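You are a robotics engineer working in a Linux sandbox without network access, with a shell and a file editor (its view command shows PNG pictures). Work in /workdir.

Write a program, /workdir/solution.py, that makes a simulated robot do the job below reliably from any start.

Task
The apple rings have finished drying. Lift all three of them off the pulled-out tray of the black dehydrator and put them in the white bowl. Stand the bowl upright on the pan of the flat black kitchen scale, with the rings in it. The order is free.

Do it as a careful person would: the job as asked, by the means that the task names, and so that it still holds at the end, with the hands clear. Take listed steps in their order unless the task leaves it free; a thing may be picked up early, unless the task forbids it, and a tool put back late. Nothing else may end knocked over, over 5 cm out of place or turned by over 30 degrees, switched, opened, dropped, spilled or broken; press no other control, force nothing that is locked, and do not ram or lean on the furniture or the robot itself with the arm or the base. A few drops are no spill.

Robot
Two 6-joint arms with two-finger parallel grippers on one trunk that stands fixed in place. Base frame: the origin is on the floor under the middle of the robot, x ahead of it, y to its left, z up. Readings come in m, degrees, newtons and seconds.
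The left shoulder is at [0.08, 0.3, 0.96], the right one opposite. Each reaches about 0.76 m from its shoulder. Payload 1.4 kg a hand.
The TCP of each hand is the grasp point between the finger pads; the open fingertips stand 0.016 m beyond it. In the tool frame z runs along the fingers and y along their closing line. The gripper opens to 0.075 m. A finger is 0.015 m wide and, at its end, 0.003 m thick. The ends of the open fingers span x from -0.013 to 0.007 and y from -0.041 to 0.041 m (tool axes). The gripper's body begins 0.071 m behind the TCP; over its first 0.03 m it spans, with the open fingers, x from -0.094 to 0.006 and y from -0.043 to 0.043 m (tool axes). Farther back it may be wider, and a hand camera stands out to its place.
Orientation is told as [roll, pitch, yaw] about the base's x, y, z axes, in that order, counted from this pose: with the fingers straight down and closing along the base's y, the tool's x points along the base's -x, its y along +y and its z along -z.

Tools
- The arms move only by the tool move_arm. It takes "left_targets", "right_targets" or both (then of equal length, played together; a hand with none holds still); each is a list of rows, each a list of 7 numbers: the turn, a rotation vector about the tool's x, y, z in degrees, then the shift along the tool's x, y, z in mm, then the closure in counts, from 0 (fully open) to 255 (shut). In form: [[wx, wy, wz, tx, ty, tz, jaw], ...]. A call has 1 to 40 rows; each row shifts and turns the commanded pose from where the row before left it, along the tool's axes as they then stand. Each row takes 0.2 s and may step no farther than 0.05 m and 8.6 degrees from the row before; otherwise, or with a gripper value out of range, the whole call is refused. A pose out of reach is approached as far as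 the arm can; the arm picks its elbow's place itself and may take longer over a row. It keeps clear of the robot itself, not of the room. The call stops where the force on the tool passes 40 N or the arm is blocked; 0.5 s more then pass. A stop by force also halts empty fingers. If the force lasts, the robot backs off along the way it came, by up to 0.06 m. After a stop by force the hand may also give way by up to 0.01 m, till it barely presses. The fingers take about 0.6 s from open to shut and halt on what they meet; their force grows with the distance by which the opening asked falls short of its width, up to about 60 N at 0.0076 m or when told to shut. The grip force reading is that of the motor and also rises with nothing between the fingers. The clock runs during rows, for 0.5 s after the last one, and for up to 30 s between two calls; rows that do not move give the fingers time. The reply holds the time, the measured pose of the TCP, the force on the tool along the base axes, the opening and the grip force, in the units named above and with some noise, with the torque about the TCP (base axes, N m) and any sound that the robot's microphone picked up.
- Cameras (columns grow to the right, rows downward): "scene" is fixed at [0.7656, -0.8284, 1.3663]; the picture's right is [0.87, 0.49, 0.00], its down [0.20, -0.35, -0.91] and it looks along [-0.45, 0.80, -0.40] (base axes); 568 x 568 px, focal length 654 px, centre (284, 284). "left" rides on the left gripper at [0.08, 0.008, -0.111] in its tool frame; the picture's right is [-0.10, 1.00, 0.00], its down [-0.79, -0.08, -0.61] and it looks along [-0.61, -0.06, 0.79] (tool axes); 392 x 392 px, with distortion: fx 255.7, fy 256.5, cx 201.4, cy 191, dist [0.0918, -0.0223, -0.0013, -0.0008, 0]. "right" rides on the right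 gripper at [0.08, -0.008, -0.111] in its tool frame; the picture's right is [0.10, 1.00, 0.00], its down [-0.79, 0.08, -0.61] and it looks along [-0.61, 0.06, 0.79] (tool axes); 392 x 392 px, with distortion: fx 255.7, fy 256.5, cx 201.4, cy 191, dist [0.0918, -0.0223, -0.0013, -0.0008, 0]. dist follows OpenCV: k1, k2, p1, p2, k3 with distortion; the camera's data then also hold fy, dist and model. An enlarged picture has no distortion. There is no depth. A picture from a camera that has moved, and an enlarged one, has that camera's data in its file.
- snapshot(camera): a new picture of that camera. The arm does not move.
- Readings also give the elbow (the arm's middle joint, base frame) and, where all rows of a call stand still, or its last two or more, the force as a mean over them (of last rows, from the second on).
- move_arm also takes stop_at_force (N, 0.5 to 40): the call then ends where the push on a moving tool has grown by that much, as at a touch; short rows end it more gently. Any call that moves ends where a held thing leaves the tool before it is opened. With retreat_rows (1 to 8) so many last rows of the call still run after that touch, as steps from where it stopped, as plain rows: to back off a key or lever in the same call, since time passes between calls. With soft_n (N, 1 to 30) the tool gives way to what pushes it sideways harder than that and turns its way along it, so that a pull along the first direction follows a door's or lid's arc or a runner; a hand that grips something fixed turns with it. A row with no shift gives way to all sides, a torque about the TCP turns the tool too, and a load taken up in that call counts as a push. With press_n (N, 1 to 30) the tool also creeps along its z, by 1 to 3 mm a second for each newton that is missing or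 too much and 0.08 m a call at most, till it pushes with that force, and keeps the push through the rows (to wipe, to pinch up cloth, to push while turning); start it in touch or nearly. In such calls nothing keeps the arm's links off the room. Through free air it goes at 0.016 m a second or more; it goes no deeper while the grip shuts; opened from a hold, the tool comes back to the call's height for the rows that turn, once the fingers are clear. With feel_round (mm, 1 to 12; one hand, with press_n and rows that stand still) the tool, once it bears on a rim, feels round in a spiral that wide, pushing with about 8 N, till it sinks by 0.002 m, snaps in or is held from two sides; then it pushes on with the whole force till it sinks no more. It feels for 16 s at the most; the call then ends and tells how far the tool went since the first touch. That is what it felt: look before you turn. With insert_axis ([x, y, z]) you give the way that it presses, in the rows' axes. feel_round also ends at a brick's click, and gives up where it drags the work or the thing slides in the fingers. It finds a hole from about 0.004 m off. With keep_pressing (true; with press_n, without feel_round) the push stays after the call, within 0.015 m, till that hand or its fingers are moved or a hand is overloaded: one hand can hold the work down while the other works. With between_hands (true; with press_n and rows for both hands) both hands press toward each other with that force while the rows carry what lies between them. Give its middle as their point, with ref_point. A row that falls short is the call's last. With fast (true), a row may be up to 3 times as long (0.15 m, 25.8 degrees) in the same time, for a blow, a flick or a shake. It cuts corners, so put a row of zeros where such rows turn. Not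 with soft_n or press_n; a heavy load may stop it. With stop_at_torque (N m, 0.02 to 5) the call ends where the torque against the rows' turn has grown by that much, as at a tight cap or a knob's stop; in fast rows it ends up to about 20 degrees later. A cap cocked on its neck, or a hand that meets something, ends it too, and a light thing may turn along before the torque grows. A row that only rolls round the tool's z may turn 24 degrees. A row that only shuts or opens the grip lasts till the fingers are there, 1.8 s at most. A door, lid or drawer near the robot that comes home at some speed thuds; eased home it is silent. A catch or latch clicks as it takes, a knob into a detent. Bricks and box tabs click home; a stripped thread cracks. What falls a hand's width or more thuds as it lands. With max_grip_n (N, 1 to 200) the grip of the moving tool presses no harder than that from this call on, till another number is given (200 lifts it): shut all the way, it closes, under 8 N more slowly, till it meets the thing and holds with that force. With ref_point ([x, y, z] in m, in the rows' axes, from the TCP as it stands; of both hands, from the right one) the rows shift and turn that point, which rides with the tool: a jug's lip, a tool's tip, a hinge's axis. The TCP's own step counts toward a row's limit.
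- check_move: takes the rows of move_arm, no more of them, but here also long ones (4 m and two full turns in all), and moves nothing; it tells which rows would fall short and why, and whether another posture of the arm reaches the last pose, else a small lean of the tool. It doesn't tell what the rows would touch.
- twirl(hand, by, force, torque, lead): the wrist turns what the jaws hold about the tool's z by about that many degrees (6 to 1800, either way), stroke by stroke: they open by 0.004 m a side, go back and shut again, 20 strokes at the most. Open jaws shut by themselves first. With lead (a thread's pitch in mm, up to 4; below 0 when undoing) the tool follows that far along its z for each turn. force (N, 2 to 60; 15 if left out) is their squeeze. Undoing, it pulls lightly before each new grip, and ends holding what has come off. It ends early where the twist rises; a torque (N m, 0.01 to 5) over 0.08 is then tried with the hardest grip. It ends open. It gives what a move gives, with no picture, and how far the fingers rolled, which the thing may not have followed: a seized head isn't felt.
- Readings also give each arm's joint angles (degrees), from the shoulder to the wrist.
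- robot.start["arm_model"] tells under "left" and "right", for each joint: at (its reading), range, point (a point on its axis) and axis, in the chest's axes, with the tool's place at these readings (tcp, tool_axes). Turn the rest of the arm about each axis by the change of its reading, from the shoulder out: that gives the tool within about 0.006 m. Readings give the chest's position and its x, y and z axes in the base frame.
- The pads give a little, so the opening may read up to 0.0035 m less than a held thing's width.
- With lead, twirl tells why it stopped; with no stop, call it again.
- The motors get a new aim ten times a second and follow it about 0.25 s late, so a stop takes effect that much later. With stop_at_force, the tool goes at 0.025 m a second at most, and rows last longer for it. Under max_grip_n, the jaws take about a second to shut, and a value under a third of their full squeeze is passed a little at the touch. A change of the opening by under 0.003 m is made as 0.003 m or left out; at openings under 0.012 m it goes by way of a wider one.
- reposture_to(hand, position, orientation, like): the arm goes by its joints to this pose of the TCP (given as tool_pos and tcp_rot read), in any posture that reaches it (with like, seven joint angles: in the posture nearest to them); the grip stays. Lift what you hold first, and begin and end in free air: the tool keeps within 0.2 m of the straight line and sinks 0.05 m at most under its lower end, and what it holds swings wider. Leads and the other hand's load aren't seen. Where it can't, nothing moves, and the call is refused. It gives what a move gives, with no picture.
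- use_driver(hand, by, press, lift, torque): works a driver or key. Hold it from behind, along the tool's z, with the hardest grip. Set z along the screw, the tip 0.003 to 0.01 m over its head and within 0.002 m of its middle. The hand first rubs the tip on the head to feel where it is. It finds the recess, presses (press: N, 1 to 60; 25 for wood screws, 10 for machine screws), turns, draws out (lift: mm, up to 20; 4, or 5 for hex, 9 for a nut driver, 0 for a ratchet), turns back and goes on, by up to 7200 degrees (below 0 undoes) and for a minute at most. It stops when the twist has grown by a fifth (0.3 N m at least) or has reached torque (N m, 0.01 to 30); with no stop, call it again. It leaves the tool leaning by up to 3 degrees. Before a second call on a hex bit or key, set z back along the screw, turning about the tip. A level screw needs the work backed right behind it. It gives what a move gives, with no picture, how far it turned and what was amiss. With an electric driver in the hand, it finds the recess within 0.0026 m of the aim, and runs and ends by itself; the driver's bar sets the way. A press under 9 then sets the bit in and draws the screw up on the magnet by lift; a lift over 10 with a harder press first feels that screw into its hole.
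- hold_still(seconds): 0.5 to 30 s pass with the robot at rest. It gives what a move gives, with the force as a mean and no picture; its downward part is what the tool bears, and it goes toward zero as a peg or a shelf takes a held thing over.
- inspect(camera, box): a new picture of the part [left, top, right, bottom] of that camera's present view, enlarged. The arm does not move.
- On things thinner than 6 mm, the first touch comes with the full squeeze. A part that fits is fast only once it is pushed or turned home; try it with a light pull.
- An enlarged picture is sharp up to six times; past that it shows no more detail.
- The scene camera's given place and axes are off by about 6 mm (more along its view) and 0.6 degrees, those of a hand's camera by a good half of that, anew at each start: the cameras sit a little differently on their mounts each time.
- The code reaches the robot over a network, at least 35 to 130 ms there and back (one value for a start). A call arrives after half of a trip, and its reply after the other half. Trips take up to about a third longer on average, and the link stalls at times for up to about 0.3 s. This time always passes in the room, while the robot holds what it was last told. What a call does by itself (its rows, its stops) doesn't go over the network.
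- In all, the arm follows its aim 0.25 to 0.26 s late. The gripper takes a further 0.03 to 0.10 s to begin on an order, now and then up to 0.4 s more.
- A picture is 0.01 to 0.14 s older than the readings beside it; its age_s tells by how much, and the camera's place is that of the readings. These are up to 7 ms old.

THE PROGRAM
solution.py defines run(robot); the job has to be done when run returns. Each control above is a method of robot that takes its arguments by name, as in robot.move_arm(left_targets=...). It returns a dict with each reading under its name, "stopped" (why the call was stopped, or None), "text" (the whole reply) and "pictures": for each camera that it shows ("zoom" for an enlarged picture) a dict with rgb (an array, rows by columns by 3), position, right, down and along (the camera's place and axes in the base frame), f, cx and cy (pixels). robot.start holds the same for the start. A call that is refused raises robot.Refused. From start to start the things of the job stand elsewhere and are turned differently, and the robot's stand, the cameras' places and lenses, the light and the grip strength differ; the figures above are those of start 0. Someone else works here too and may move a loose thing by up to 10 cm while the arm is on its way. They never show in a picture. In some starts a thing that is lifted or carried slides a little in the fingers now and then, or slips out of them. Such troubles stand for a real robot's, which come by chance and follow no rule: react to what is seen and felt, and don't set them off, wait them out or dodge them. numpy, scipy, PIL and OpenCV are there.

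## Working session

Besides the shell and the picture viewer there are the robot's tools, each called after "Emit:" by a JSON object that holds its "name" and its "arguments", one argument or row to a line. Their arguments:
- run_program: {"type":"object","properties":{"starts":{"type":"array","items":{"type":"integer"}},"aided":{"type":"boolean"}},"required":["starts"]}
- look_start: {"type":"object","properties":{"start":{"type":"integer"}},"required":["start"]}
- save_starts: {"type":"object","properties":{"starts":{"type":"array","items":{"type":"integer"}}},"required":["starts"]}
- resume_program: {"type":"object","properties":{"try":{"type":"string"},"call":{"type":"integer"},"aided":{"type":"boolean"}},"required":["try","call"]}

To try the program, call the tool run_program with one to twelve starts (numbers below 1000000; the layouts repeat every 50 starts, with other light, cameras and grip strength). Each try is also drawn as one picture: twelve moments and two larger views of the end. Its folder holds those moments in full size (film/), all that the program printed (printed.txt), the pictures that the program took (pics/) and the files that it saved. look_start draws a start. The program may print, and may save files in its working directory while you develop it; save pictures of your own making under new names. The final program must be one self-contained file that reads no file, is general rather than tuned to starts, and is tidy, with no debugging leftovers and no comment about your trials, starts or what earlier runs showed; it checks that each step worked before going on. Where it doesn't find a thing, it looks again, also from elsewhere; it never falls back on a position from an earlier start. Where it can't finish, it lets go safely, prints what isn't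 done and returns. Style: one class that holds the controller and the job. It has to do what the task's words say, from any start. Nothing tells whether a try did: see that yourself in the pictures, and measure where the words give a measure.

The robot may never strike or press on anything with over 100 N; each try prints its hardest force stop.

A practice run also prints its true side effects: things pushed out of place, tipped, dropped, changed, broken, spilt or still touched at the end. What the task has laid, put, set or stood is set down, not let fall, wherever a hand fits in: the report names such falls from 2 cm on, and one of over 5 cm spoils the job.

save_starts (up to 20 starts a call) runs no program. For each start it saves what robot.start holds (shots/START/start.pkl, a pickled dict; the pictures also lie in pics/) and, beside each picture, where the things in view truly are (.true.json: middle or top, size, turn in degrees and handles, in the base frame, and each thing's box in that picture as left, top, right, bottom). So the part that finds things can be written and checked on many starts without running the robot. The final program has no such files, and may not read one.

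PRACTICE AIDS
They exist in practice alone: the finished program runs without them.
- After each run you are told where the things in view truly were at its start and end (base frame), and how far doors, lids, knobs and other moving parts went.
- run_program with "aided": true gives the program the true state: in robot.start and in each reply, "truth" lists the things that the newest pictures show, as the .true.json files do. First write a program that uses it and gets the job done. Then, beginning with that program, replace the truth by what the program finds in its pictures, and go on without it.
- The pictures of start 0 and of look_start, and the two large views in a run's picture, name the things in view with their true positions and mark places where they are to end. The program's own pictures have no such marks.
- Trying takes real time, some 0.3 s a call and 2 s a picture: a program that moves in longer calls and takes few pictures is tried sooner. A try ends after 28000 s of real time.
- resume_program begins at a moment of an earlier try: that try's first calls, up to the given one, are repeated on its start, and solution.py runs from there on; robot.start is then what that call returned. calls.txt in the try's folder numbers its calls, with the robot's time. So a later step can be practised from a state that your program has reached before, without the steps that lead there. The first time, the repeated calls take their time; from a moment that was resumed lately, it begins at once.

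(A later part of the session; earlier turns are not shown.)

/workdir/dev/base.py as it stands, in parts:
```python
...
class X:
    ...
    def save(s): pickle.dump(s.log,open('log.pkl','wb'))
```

Emit:
{"name": "run_program", "arguments": {
  "starts": [40,41,42,43,44,45,46,47,48,49],
  "aided": false
}}

```text
start 40: the program ran to its end; ended at 227 s after 170 calls; force stops 0; side effects: none; picture: runs/036_start40/film.png
truly, at the start (base frame, m): apple ring middle [0.49, 0.145, 0.931], turned -90.0 degrees; apple ring middle [0.49, 0.25, 0.931], turned -90.0 degrees; apple ring middle [0.475, 0.06, 0.931], turned -90.0 degrees; used dish middle [0.462, -0.148, 0.944], turned 90.0 degrees; kitchen scale pan top [0.498, -0.33, 0.928], turned -90.0 degrees; kitchen scale tare button middle [0.394, -0.385, 0.929], slid to -0.0 (shut 0.0, open 0.002); kitchen scale middle [0.48, -0.33, 0.919], turned -90.0 degrees; bottom drying tray middle [0.607, 0.15, 0.931], turned -180.0 degrees; top left unit drawer middle [0.558, 0.38, 0.781], slid to 0.0 (shut 0.0, open 0.475); cutting board middle [0.63, 0.525, 0.917], turned -87.0 degrees; dehydrator door middle [0.647, 0.15, 1.243], turned to 192.0 degrees (shut 0.0, open 192.0)
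truly, at the end (base frame, m): apple ring middle [0.512, -0.336, 0.951], turned -158.0 degrees; apple ring middle [0.51, -0.333, 0.945], turned -159.0 degrees; used dish middle [0.505, -0.333, 0.962], turned 60.0 degrees; kitchen scale tare button middle [0.394, -0.385, 0.929], slid to -0.0 (shut 0.0, open 0.002); kitchen scale middle [0.48, -0.33, 0.919], turned -90.0 degrees; bottom drying tray middle [0.607, 0.15, 0.931], turned -180.0 degrees; dehydrator door middle [0.647, 0.15, 1.243], turned to 192.0 degrees (shut 0.0, open 192.0); cutting board middle [0.63, 0.525, 0.917], turned -87.0 degrees
truly, parts that move: kitchen scale tare button slides from 0 (shut) to 2 (open) mm: -0 at the start, -0 to -0 on the way, -0 at the end; top left unit drawer slides from 0 (shut) to 475 (open) mm: 0 at the start, 0 to 0 on the way, 0 at the end; dehydrator door turns from 0 (shut) to 192 (open) degrees: 192 at the start, 192 to 192 on the way, 192 at the end; left middle cupboard door turns from 0 (shut) to 108 (open) degrees: 0 at the start, 0 to 0 on the way, 0 at the end; second left unit drawer slides from 0 (shut) to 475 (open) mm: -0 at the start, -0 to -0 on the way, -0 at the end
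Trying again, as the left arm stopped: stopped in row 4 (left hand): the held thing left the tool; the commanded pose is now the measured one.

start 41: the program ran to its end; ended at 250 s after 189 calls; force stops 0; side effects: none; picture: runs/036_start41/film.png
truly, at the start (base frame, m): apple ring middle [0.54, 0.245, 0.931], turned -90.0 degrees; apple ring middle [0.54, 0.35, 0.931], turned -90.0 degrees; apple ring middle [0.525, 0.16, 0.931], turned -90.0 degrees; used dish middle [0.491, -0.047, 0.944], turned -84.0 degrees; kitchen scale pan top [0.548, -0.23, 0.928], turned -90.0 degrees; kitchen scale tare button middle [0.444, -0.285, 0.929], slid to -0.0 (shut 0.0, open 0.002); kitchen scale middle [0.53, -0.23, 0.919], turned -90.0 degrees; bottom drying tray middle [0.657, 0.25, 0.931], turned -180.0 degrees; top left unit drawer middle [0.608, 0.48, 0.781], slid to 0.0 (shut 0.0, open 0.475); right middle cupboard door middle [0.409, -0.445, 0.511], turned to 0.0 degrees (shut 0.0, open 108.0); second left unit drawer middle [0.608, 0.48, 0.637], slid to -0.0 (shut 0.0, open 0.475)
truly, at the end (base frame, m): apple ring middle [0.554, -0.232, 0.951], turned -138.0 degrees; used dish middle [0.551, -0.226, 0.962], turned -114.0 degrees; kitchen scale tare button middle [0.444, -0.285, 0.929], slid to -0.0 (shut 0.0, open 0.002); kitchen scale middle [0.53, -0.23, 0.919], turned -90.0 degrees; bottom drying tray middle [0.657, 0.25, 0.931], turned -180.0 degrees; dehydrator door middle [0.697, 0.25, 1.243], turned to 192.0 degrees (shut 0.0, open 192.0)
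truly, parts that move: kitchen scale tare button slides from 0 (shut) to 2 (open) mm: -0 at the start, -0 to -0 on the way, -0 at the end; top left unit drawer slides from 0 (shut) to 475 (open) mm: 0 at the start, 0 to 0 on the way, 0 at the end; right middle cupboard door turns from 0 (shut) to 108 (open) degrees: 0 at the start, 0 to 0 on the way, 0 at the end; second left unit drawer slides from 0 (shut) to 475 (open) mm: -0 at the start, -0 to -0 on the way, -0 at the end; dehydrator door turns from 0 (shut) to 192 (open) degrees: 192 at the start, 192 to 192 on the way, 192 at the end; left middle cupboard door turns from 0 (shut) to 108 (open) degrees: 0 at the start, 0 to 0 on the way, 0 at the end
Trying again, as the left arm stopped: stopped in row 6 (left hand): the held thing left the tool; the commanded pose is now the measured one.
Trying again, as the left arm stopped: stopped in row 7 (left hand): the held thing left the tool; the commanded pose is now the measured one.

start 42: the program ran to its end; ended at 226 s after 162 calls; force stops 0; side effects: none; picture: runs/036_start42/film.png
truly, at the start (base frame, m): apple ring middle [0.54, 0.145, 0.931], turned -90.0 degrees; used dish top [0.5, -0.146, 0.918], turned 84.0 degrees; apple ring middle [0.54, 0.25, 0.931], turned -90.0 degrees; apple ring middle [0.525, 0.06, 0.931], turned -90.0 degrees; used dish middle [0.5, -0.146, 0.944], turned 84.0 degrees; kitchen scale pan top [0.548, -0.33, 0.928], turned -90.0 degrees; kitchen scale tare button middle [0.444, -0.385, 0.929], slid to -0.0 (shut 0.0, open 0.002); kitchen scale middle [0.53, -0.33, 0.919], turned -90.0 degrees; top left unit drawer middle [0.608, 0.38, 0.781], slid to 0.0 (shut 0.0, open 0.475); bottom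 drying tray middle [0.657, 0.15, 0.931], turned -180.0 degrees; second left unit drawer middle [0.608, 0.38, 0.637], slid to -0.0 (shut 0.0, open 0.475); left middle cupboard door middle [0.409, -0.095, 0.511], turned to 0.0 degrees (shut 0.0, open 108.0); cutting board middle [0.68, 0.525, 0.917], turned -87.0 degrees
truly, at the end (base frame, m): apple ring middle [0.56, -0.332, 0.945], turned -147.0 degrees; used dish top [0.558, -0.333, 0.936], turned 53.0 degrees; apple ring middle [0.562, -0.338, 0.951], turned -147.0 degrees; apple ring middle [0.558, -0.335, 0.939], turned -149.0 degrees; used dish middle [0.558, -0.333, 0.962], turned 53.0 degrees; kitchen scale tare button middle [0.444, -0.385, 0.929], slid to -0.0 (shut 0.0, open 0.002); kitchen scale middle [0.53, -0.33, 0.919], turned -90.0 degrees; bottom drying tray middle [0.657, 0.15, 0.931], turned -180.0 degrees; top left unit drawer middle [0.608, 0.38, 0.781], slid to 0.0 (shut 0.0, open 0.475)
truly, parts that move: kitchen scale tare button slides from 0 (shut) to 2 (open) mm: -0 at the start, -0 to -0 on the way, -0 at the end; top left unit drawer slides from 0 (shut) to 475 (open) mm: 0 at the start, 0 to 0 on the way, 0 at the end; second left unit drawer slides from 0 (shut) to 475 (open) mm: -0 at the start, -0 to -0 on the way, -0 at the end; left middle cupboard door turns from 0 (shut) to 108 (open) degrees: 0 at the start, 0 to 0 on the way, 0 at the end; dehydrator door turns from 0 (shut) to 192 (open) degrees: 192 at the start, 192 to 192 on the way, 192 at the end

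start 43: the program ran to its end; ended at 487 s after 291 calls; force stops 0; side effects: apple ring was dropped, not set down; apple ring was let fall 6 cm into its place; picture: runs/036_start43/film.png
truly, at the start (base frame, m): apple ring middle [0.59, 0.145, 0.931], turned -90.0 degrees; apple ring middle [0.59, 0.25, 0.931], turned -90.0 degrees; apple ring middle [0.575, 0.06, 0.931], turned -90.0 degrees; used dish middle [0.503, -0.143, 0.944], turned -90.0 degrees; kitchen scale pan top [0.598, -0.33, 0.928], turned -90.0 degrees; kitchen scale tare button middle [0.494, -0.385, 0.929], slid to -0.0 (shut 0.0, open 0.002); kitchen scale middle [0.58, -0.33, 0.919], turned -90.0 degrees; top left unit drawer middle [0.658, 0.38, 0.781], slid to 0.0 (shut 0.0, open 0.475); bottom drying tray middle [0.707, 0.15, 0.931], turned -180.0 degrees; second left unit drawer middle [0.658, 0.38, 0.637], slid to -0.0 (shut 0.0, open 0.475)
truly, at the end (base frame, m): apple ring middle [0.606, -0.346, 0.951], turned -148.0 degrees; used dish middle [0.607, -0.334, 0.962], turned -118.0 degrees; kitchen scale tare button middle [0.494, -0.385, 0.929], slid to -0.0 (shut 0.0, open 0.002); kitchen scale middle [0.58, -0.33, 0.919], turned -90.0 degrees
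truly, parts that move: kitchen scale tare button slides from 0 (shut) to 2 (open) mm: -0 at the start, -0 to -0 on the way, -0 at the end; top left unit drawer slides from 0 (shut) to 475 (open) mm: 0 at the start, 0 to 0 on the way, 0 at the end; second left unit drawer slides from 0 (shut) to 475 (open) mm: -0 at the start, -0 to -0 on the way, -0 at the end; dehydrator door turns from 0 (shut) to 192 (open) degrees: 192 at the start, 192 to 192 on the way, 192 at the end; left middle cupboard door turns from 0 (shut) to 108 (open) degrees: 0 at the start, 0 to 0 on the way, 0 at the end
Trying again, as the left arm stopped: stopped in row 10 (left hand): the held thing left the tool; the commanded pose is now the measured one.
Trying again, as the left arm stopped: stopped in row 3 (left hand): the held thing left the tool; the commanded pose is now the measured one.
Trying again, as the left arm stopped: stopped in row 6 (left hand): the held thing left the tool; the commanded pose is now the measured one.
Not sure: no ring lies about, but only 2 were seen to go into the bowl.

start 44: the program ran to its end; ended at 279 s after 187 calls; force stops 0; side effects: none; picture: runs/036_start44/film.png
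truly, at the start (base frame, m): apple ring middle [0.49, 0.145, 0.931], turned -90.0 degrees; apple ring middle [0.49, 0.25, 0.931], turned -90.0 degrees; apple ring middle [0.475, 0.06, 0.931], turned -90.0 degrees; used dish middle [0.4, -0.143, 0.944], turned -173.0 degrees; kitchen scale pan top [0.498, -0.33, 0.928], turned -90.0 degrees; kitchen scale tare button middle [0.394, -0.385, 0.929], slid to -0.0 (shut 0.0, open 0.002); kitchen scale middle [0.48, -0.33, 0.919], turned -90.0 degrees; bottom drying tray middle [0.607, 0.15, 0.931], turned -180.0 degrees; top left unit drawer middle [0.558, 0.38, 0.781], slid to 0.0 (shut 0.0, open 0.475); cutting board middle [0.63, 0.525, 0.917], turned -87.0 degrees; dehydrator door middle [0.647, 0.15, 1.243], turned to 192.0 degrees (shut 0.0, open 192.0)
truly, at the end (base frame, m): apple ring middle [0.508, -0.333, 0.945], turned -156.0 degrees; used dish top [0.509, -0.328, 0.936], turned 163.0 degrees; apple ring middle [0.508, -0.337, 0.951], turned -155.0 degrees; apple ring middle [0.51, -0.329, 0.939], turned -152.0 degrees; used dish middle [0.509, -0.328, 0.962], turned 163.0 degrees; kitchen scale tare button middle [0.394, -0.385, 0.929], slid to -0.0 (shut 0.0, open 0.002); kitchen scale middle [0.48, -0.33, 0.919], turned -90.0 degrees; bottom drying tray middle [0.607, 0.15, 0.931], turned -180.0 degrees; dehydrator door middle [0.647, 0.15, 1.243], turned to 192.0 degrees (shut 0.0, open 192.0); cutting board middle [0.63, 0.525, 0.917], turned -87.0 degrees
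truly, parts that move: kitchen scale tare button slides from 0 (shut) to 2 (open) mm: -0 at the start, -0 to -0 on the way, -0 at the end; top left unit drawer slides from 0 (shut) to 475 (open) mm: 0 at the start, 0 to 0 on the way, 0 at the end; dehydrator door turns from 0 (shut) to 192 (open) degrees: 192 at the start, 192 to 192 on the way, 192 at the end; left middle cupboard door turns from 0 (shut) to 108 (open) degrees: 0 at the start, 0 to 0 on the way, 0 at the end; second left unit drawer slides from 0 (shut) to 475 (open) mm: -0 at the start, -0 to -0 on the way, -0 at the end

start 45: the program ran to its end; ended at 252 s after 173 calls; force stops 0; side effects: none; picture: runs/036_start45/film.png
truly, at the start (base frame, m): apple ring middle [0.54, 0.195, 0.931], turned -90.0 degrees; apple ring middle [0.54, 0.3, 0.931], turned -90.0 degrees; apple ring middle [0.525, 0.11, 0.931], turned -90.0 degrees; used dish middle [0.543, -0.095, 0.944], turned -7.0 degrees; kitchen scale pan top [0.548, -0.28, 0.928], turned -90.0 degrees; kitchen scale tare button middle [0.444, -0.335, 0.929], slid to -0.0 (shut 0.0, open 0.002); kitchen scale middle [0.53, -0.28, 0.919], turned -90.0 degrees; top left unit drawer middle [0.608, 0.43, 0.781], slid to 0.0 (shut 0.0, open 0.475); bottom drying tray middle [0.657, 0.2, 0.931], turned -180.0 degrees; second left unit drawer middle [0.608, 0.43, 0.637], slid to -0.0 (shut 0.0, open 0.475); right middle cupboard door middle [0.409, -0.495, 0.511], turned to 0.0 degrees (shut 0.0, open 108.0)
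truly, at the end (base frame, m): apple ring middle [0.557, -0.277, 0.945], turned -143.0 degrees; apple ring middle [0.56, -0.278, 0.951], turned -142.0 degrees; apple ring middle [0.557, -0.275, 0.939], turned -147.0 degrees; used dish middle [0.556, -0.274, 0.962], turned -36.0 degrees; kitchen scale tare button middle [0.444, -0.335, 0.929], slid to -0.0 (shut 0.0, open 0.002); kitchen scale middle [0.53, -0.28, 0.919], turned -90.0 degrees; bottom drying tray middle [0.657, 0.2, 0.931], turned -180.0 degrees
truly, parts that move: kitchen scale tare button slides from 0 (shut) to 2 (open) mm: -0 at the start, -0 to -0 on the way, -0 at the end; top left unit drawer slides from 0 (shut) to 475 (open) mm: 0 at the start, 0 to 0 on the way, 0 at the end; second left unit drawer slides from 0 (shut) to 475 (open) mm: -0 at the start, -0 to -0 on the way, -0 at the end; right middle cupboard door turns from 0 (shut) to 108 (open) degrees: 0 at the start, 0 to 0 on the way, 0 at the end; dehydrator door turns from 0 (shut) to 192 (open) degrees: 192 at the start, 192 to 192 on the way, 192 at the end; left middle cupboard door turns from 0 (shut) to 108 (open) degrees: 0 at the start, 0 to 0 on the way, 0 at the end

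start 46: the program ran to its end; ended at 185 s after 123 calls; force stops 0; side effects: none; picture: runs/036_start46/film.png
truly, at the start (base frame, m): apple ring middle [0.54, 0.195, 0.931], turned -90.0 degrees; apple ring middle [0.54, 0.3, 0.931], turned -90.0 degrees; apple ring middle [0.525, 0.11, 0.931], turned -90.0 degrees; used dish middle [0.525, -0.086, 0.944], turned -92.0 degrees; kitchen scale pan top [0.548, -0.28, 0.928], turned -90.0 degrees; kitchen scale tare button middle [0.444, -0.335, 0.929], slid to -0.0 (shut 0.0, open 0.002); kitchen scale middle [0.53, -0.28, 0.919], turned -90.0 degrees; top left unit drawer middle [0.608, 0.43, 0.781], slid to 0.0 (shut 0.0, open 0.475); bottom drying tray middle [0.657, 0.2, 0.931], turned -180.0 degrees; second left unit drawer middle [0.608, 0.43, 0.637], slid to -0.0 (shut 0.0, open 0.475); right middle cupboard door middle [0.409, -0.495, 0.511], turned to 0.0 degrees (shut 0.0, open 108.0)
truly, at the end (base frame, m): apple ring middle [0.56, -0.288, 0.951], turned -139.0 degrees; used dish middle [0.555, -0.281, 0.962], turned -120.0 degrees; kitchen scale tare button middle [0.444, -0.335, 0.929], slid to -0.0 (shut 0.0, open 0.002); kitchen scale middle [0.53, -0.28, 0.919], turned -90.0 degrees; bottom drying tray middle [0.657, 0.2, 0.931], turned -180.0 degrees
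truly, parts that move: kitchen scale tare button slides from 0 (shut) to 2 (open) mm: -0 at the start, -0 to -0 on the way, -0 at the end; top left unit drawer slides from 0 (shut) to 475 (open) mm: 0 at the start, 0 to 0 on the way, 0 at the end; second left unit drawer slides from 0 (shut) to 475 (open) mm: -0 at the start, -0 to -0 on the way, -0 at the end; right middle cupboard door turns from 0 (shut) to 108 (open) degrees: 0 at the start, 0 to 0 on the way, 0 at the end; dehydrator door turns from 0 (shut) to 192 (open) degrees: 192 at the start, 192 to 192 on the way, 192 at the end

start 47: the program ran to its end; ended at 363 s after 194 calls; force stops 0; side effects: none; picture: runs/036_start47/film.png
truly, at the start (base frame, m): apple ring middle [0.54, 0.195, 0.931], turned -90.0 degrees; apple ring middle [0.54, 0.3, 0.931], turned -90.0 degrees; apple ring middle [0.525, 0.11, 0.931], turned -90.0 degrees; used dish middle [0.501, -0.092, 0.944], turned 4.0 degrees; kitchen scale pan top [0.548, -0.28, 0.928], turned -90.0 degrees; kitchen scale tare button middle [0.444, -0.335, 0.929], slid to -0.0 (shut 0.0, open 0.002); kitchen scale middle [0.53, -0.28, 0.919], turned -90.0 degrees; top left unit drawer middle [0.608, 0.43, 0.781], slid to 0.0 (shut 0.0, open 0.475); bottom drying tray middle [0.657, 0.2, 0.931], turned -180.0 degrees; second left unit drawer middle [0.608, 0.43, 0.637], slid to -0.0 (shut 0.0, open 0.475); right middle cupboard door middle [0.409, -0.495, 0.511], turned to 0.0 degrees (shut 0.0, open 108.0)
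truly, at the end (base frame, m): apple ring middle [0.561, -0.284, 0.945], turned -142.0 degrees; used dish top [0.556, -0.281, 0.936], turned -23.0 degrees; apple ring middle [0.563, -0.289, 0.951], turned -143.0 degrees; apple ring middle [0.557, -0.282, 0.939], turned -144.0 degrees; used dish middle [0.556, -0.281, 0.962], turned -23.0 degrees; kitchen scale tare button middle [0.444, -0.335, 0.929], slid to -0.0 (shut 0.0, open 0.002); kitchen scale middle [0.53, -0.28, 0.919], turned -90.0 degrees; bottom drying tray middle [0.657, 0.2, 0.931], turned -180.0 degrees; top left unit drawer middle [0.608, 0.43, 0.781], slid to 0.0 (shut 0.0, open 0.475)
truly, parts that move: kitchen scale tare button slides from 0 (shut) to 2 (open) mm: -0 at the start, -0 to -0 on the way, -0 at the end; top left unit drawer slides from 0 (shut) to 475 (open) mm: 0 at the start, 0 to 0 on the way, 0 at the end; second left unit drawer slides from 0 (shut) to 475 (open) mm: -0 at the start, -0 to -0 on the way, -0 at the end; right middle cupboard door turns from 0 (shut) to 108 (open) degrees: 0 at the start, 0 to 0 on the way, 0 at the end; dehydrator door turns from 0 (shut) to 192 (open) degrees: 192 at the start, 192 to 192 on the way, 192 at the end; left middle cupboard door turns from 0 (shut) to 108 (open) degrees: 0 at the start, 0 to 0 on the way, 0 at the end; dehydrator timer dial turns from 0 (shut) to 270 (open) degrees: 0 at the start, 0 to 0 on the way, 0 at the end
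Trying again, as the left arm stopped: stopped in row 1 (left hand): the held thing left the tool; the commanded pose is now the measured one.
Not sure: no ring lies about, but only 2 were seen to go into the bowl.

start 48: the program ran to its end; ended at 233 s after 164 calls; force stops 0; side effects: none; picture: runs/036_start48/film.png
truly, at the start (base frame, m): apple ring middle [0.54, 0.195, 0.931], turned -90.0 degrees; apple ring middle [0.54, 0.3, 0.931], turned -90.0 degrees; apple ring middle [0.525, 0.11, 0.931], turned -90.0 degrees; used dish middle [0.493, -0.097, 0.944], turned -174.0 degrees; kitchen scale pan top [0.548, -0.28, 0.928], turned -90.0 degrees; kitchen scale tare button middle [0.444, -0.335, 0.929], slid to -0.0 (shut 0.0, open 0.002); kitchen scale middle [0.53, -0.28, 0.919], turned -90.0 degrees; top left unit drawer middle [0.608, 0.43, 0.781], slid to 0.0 (shut 0.0, open 0.475); bottom drying tray middle [0.657, 0.2, 0.931], turned -180.0 degrees; second left unit drawer middle [0.608, 0.43, 0.637], slid to -0.0 (shut 0.0, open 0.475); right middle cupboard door middle [0.409, -0.495, 0.511], turned to 0.0 degrees (shut 0.0, open 108.0)
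truly, at the end (base frame, m): apple ring middle [0.56, -0.284, 0.951], turned -146.0 degrees; used dish middle [0.556, -0.28, 0.962], turned 154.0 degrees; kitchen scale tare button middle [0.444, -0.335, 0.929], slid to -0.0 (shut 0.0, open 0.002); kitchen scale middle [0.53, -0.28, 0.919], turned -90.0 degrees; bottom drying tray middle [0.657, 0.2, 0.931], turned -180.0 degrees
truly, parts that move: kitchen scale tare button slides from 0 (shut) to 2 (open) mm: -0 at the start, -0 to -0 on the way, -0 at the end; top left unit drawer slides from 0 (shut) to 475 (open) mm: 0 at the start, 0 to 0 on the way, 0 at the end; second left unit drawer slides from 0 (shut) to 475 (open) mm: -0 at the start, -0 to -0 on the way, -0 at the end; right middle cupboard door turns from 0 (shut) to 108 (open) degrees: 0 at the start, 0 to 0 on the way, 0 at the end; dehydrator door turns from 0 (shut) to 192 (open) degrees: 192 at the start, 192 to 192 on the way, 192 at the end; left middle cupboard door turns from 0 (shut) to 108 (open) degrees: 0 at the start, 0 to 0 on the way, 0 at the end
Trying again, as the left hand cannot reach into the bowl.

start 49: the program ran to its end; ended at 174 s after 121 calls; force stops 0; side effects: none; picture: runs/036_start49/film.png
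truly, at the start (base frame, m): apple ring middle [0.54, 0.195, 0.931], turned -90.0 degrees; apple ring middle [0.54, 0.3, 0.931], turned -90.0 degrees; apple ring middle [0.525, 0.11, 0.931], turned -90.0 degrees; used dish middle [0.532, -0.092, 0.944], turned 175.0 degrees; kitchen scale pan top [0.548, -0.28, 0.928], turned -90.0 degrees; kitchen scale tare button middle [0.444, -0.335, 0.929], slid to -0.0 (shut 0.0, open 0.002); kitchen scale middle [0.53, -0.28, 0.919], turned -90.0 degrees; top left unit drawer middle [0.608, 0.43, 0.781], slid to 0.0 (shut 0.0, open 0.475); bottom drying tray middle [0.657, 0.2, 0.931], turned -180.0 degrees; second left unit drawer middle [0.608, 0.43, 0.637], slid to -0.0 (shut 0.0, open 0.475); right middle cupboard door middle [0.409, -0.495, 0.511], turned to 0.0 degrees (shut 0.0, open 108.0)
truly, at the end (base frame, m): apple ring middle [0.55, -0.289, 0.945], turned -134.0 degrees; used dish top [0.549, -0.283, 0.936], turned 154.0 degrees; apple ring middle [0.551, -0.295, 0.951], turned -136.0 degrees; apple ring middle [0.549, -0.285, 0.939], turned -130.0 degrees; used dish middle [0.549, -0.283, 0.962], turned 154.0 degrees; kitchen scale pan top [0.548, -0.28, 0.928], turned -90.0 degrees; kitchen scale tare button middle [0.444, -0.335, 0.929], slid to -0.0 (shut 0.0, open 0.002); kitchen scale middle [0.53, -0.28, 0.919], turned -90.0 degrees; bottom drying tray middle [0.657, 0.2, 0.931], turned -180.0 degrees
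truly, parts that move: kitchen scale tare button slides from 0 (shut) to 2 (open) mm: -0 at the start, -0 to -0 on the way, -0 at the end; top left unit drawer slides from 0 (shut) to 475 (open) mm: 0 at the start, 0 to 0 on the way, 0 at the end; second left unit drawer slides from 0 (shut) to 475 (open) mm: -0 at the start, -0 to -0 on the way, -0 at the end; right middle cupboard door turns from 0 (shut) to 108 (open) degrees: 0 at the start, 0 to 0 on the way, 0 at the end; dehydrator door turns from 0 (shut) to 192 (open) degrees: 192 at the start, 192 to 192 on the way, 192 at the end
```

```bash
cd /workdir/dev; md5sum ../solution.py; ls ../runs/036_start47 ../runs/036_start47/film; python3 - <<'E'
from PIL import Image, ImageDraw
out=Image.new('RGB',(5*400,2*400))
for k,s in enumerate(range(40,50)):
    import glob
    fs=sorted(glob.glob(f'/workdir/runs/036_start{s}/film/*'))
    im=Image.open(f'/workdir/runs/036_start{s}/film.png').convert('RGB').crop((120,600,520,1000))
    ImageDraw.Draw(im).text((4,4),str(s),fill=(255,0,255))
    out.paste(im,(k%5*400,k//5*400))
out.save('a.png')
E
grep -n -i 'left the tool\|stop' ../runs/036_start{40,41,43,47}/calls.txt | cut -c1-200 | head
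```

```text
de62d7c759984f781a83e4e599cfe641  ../solution.py
../runs/036_start47:
calls.txt
film
film.png
pics
printed.txt
solution.py

../runs/036_start47/film:
00_0s.png
01_16s.png
02_34s.png
03_58s.png
04_74s.png
05_97s.png
06_121s.png
07_160s.png
08_203s.png
09_257s.png
10_318s.png
11_363s.png
```

View /workdir/dev/a.png

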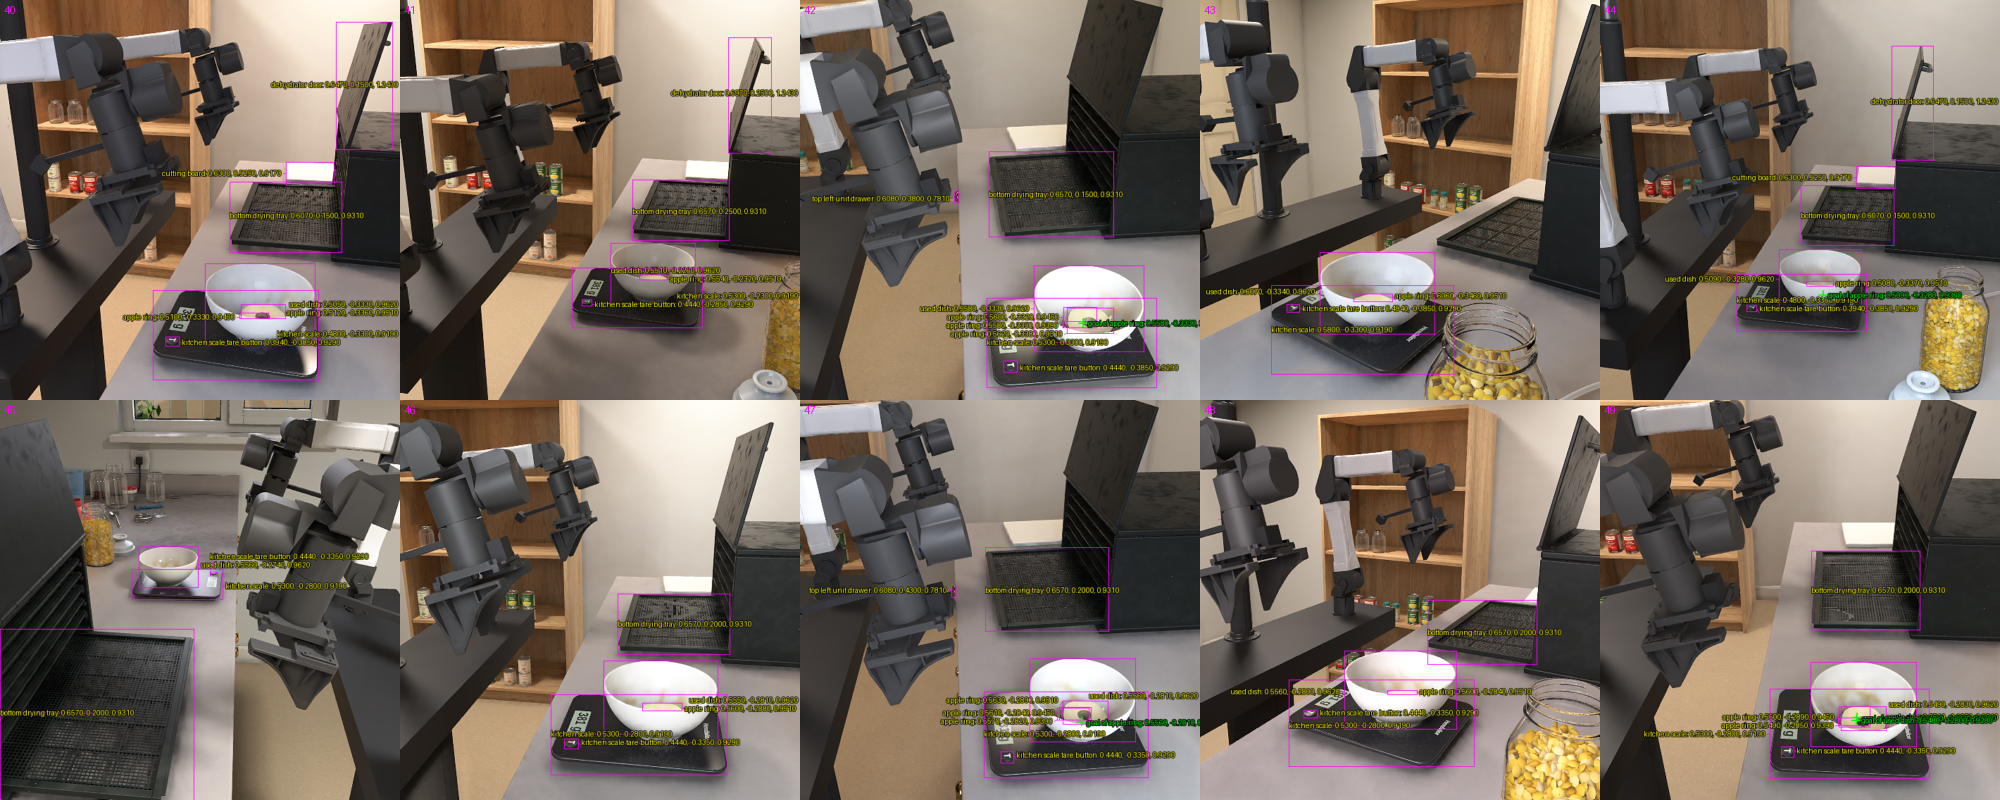

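```bash
cd /workdir && md5sum solution.py dev/final.py && wc -l solution.py && python3 -c "import ast;ast.parse(open('solution.py').read());print('parses')" && grep -nE "truth|open\(|pickle|\.save\(|imwrite|np\.load" solution.py
```

```text
de62d7c759984f781a83e4e599cfe641  solution.py
de62d7c759984f781a83e4e599cfe641  dev/final.py
1168 solution.py
parses
```

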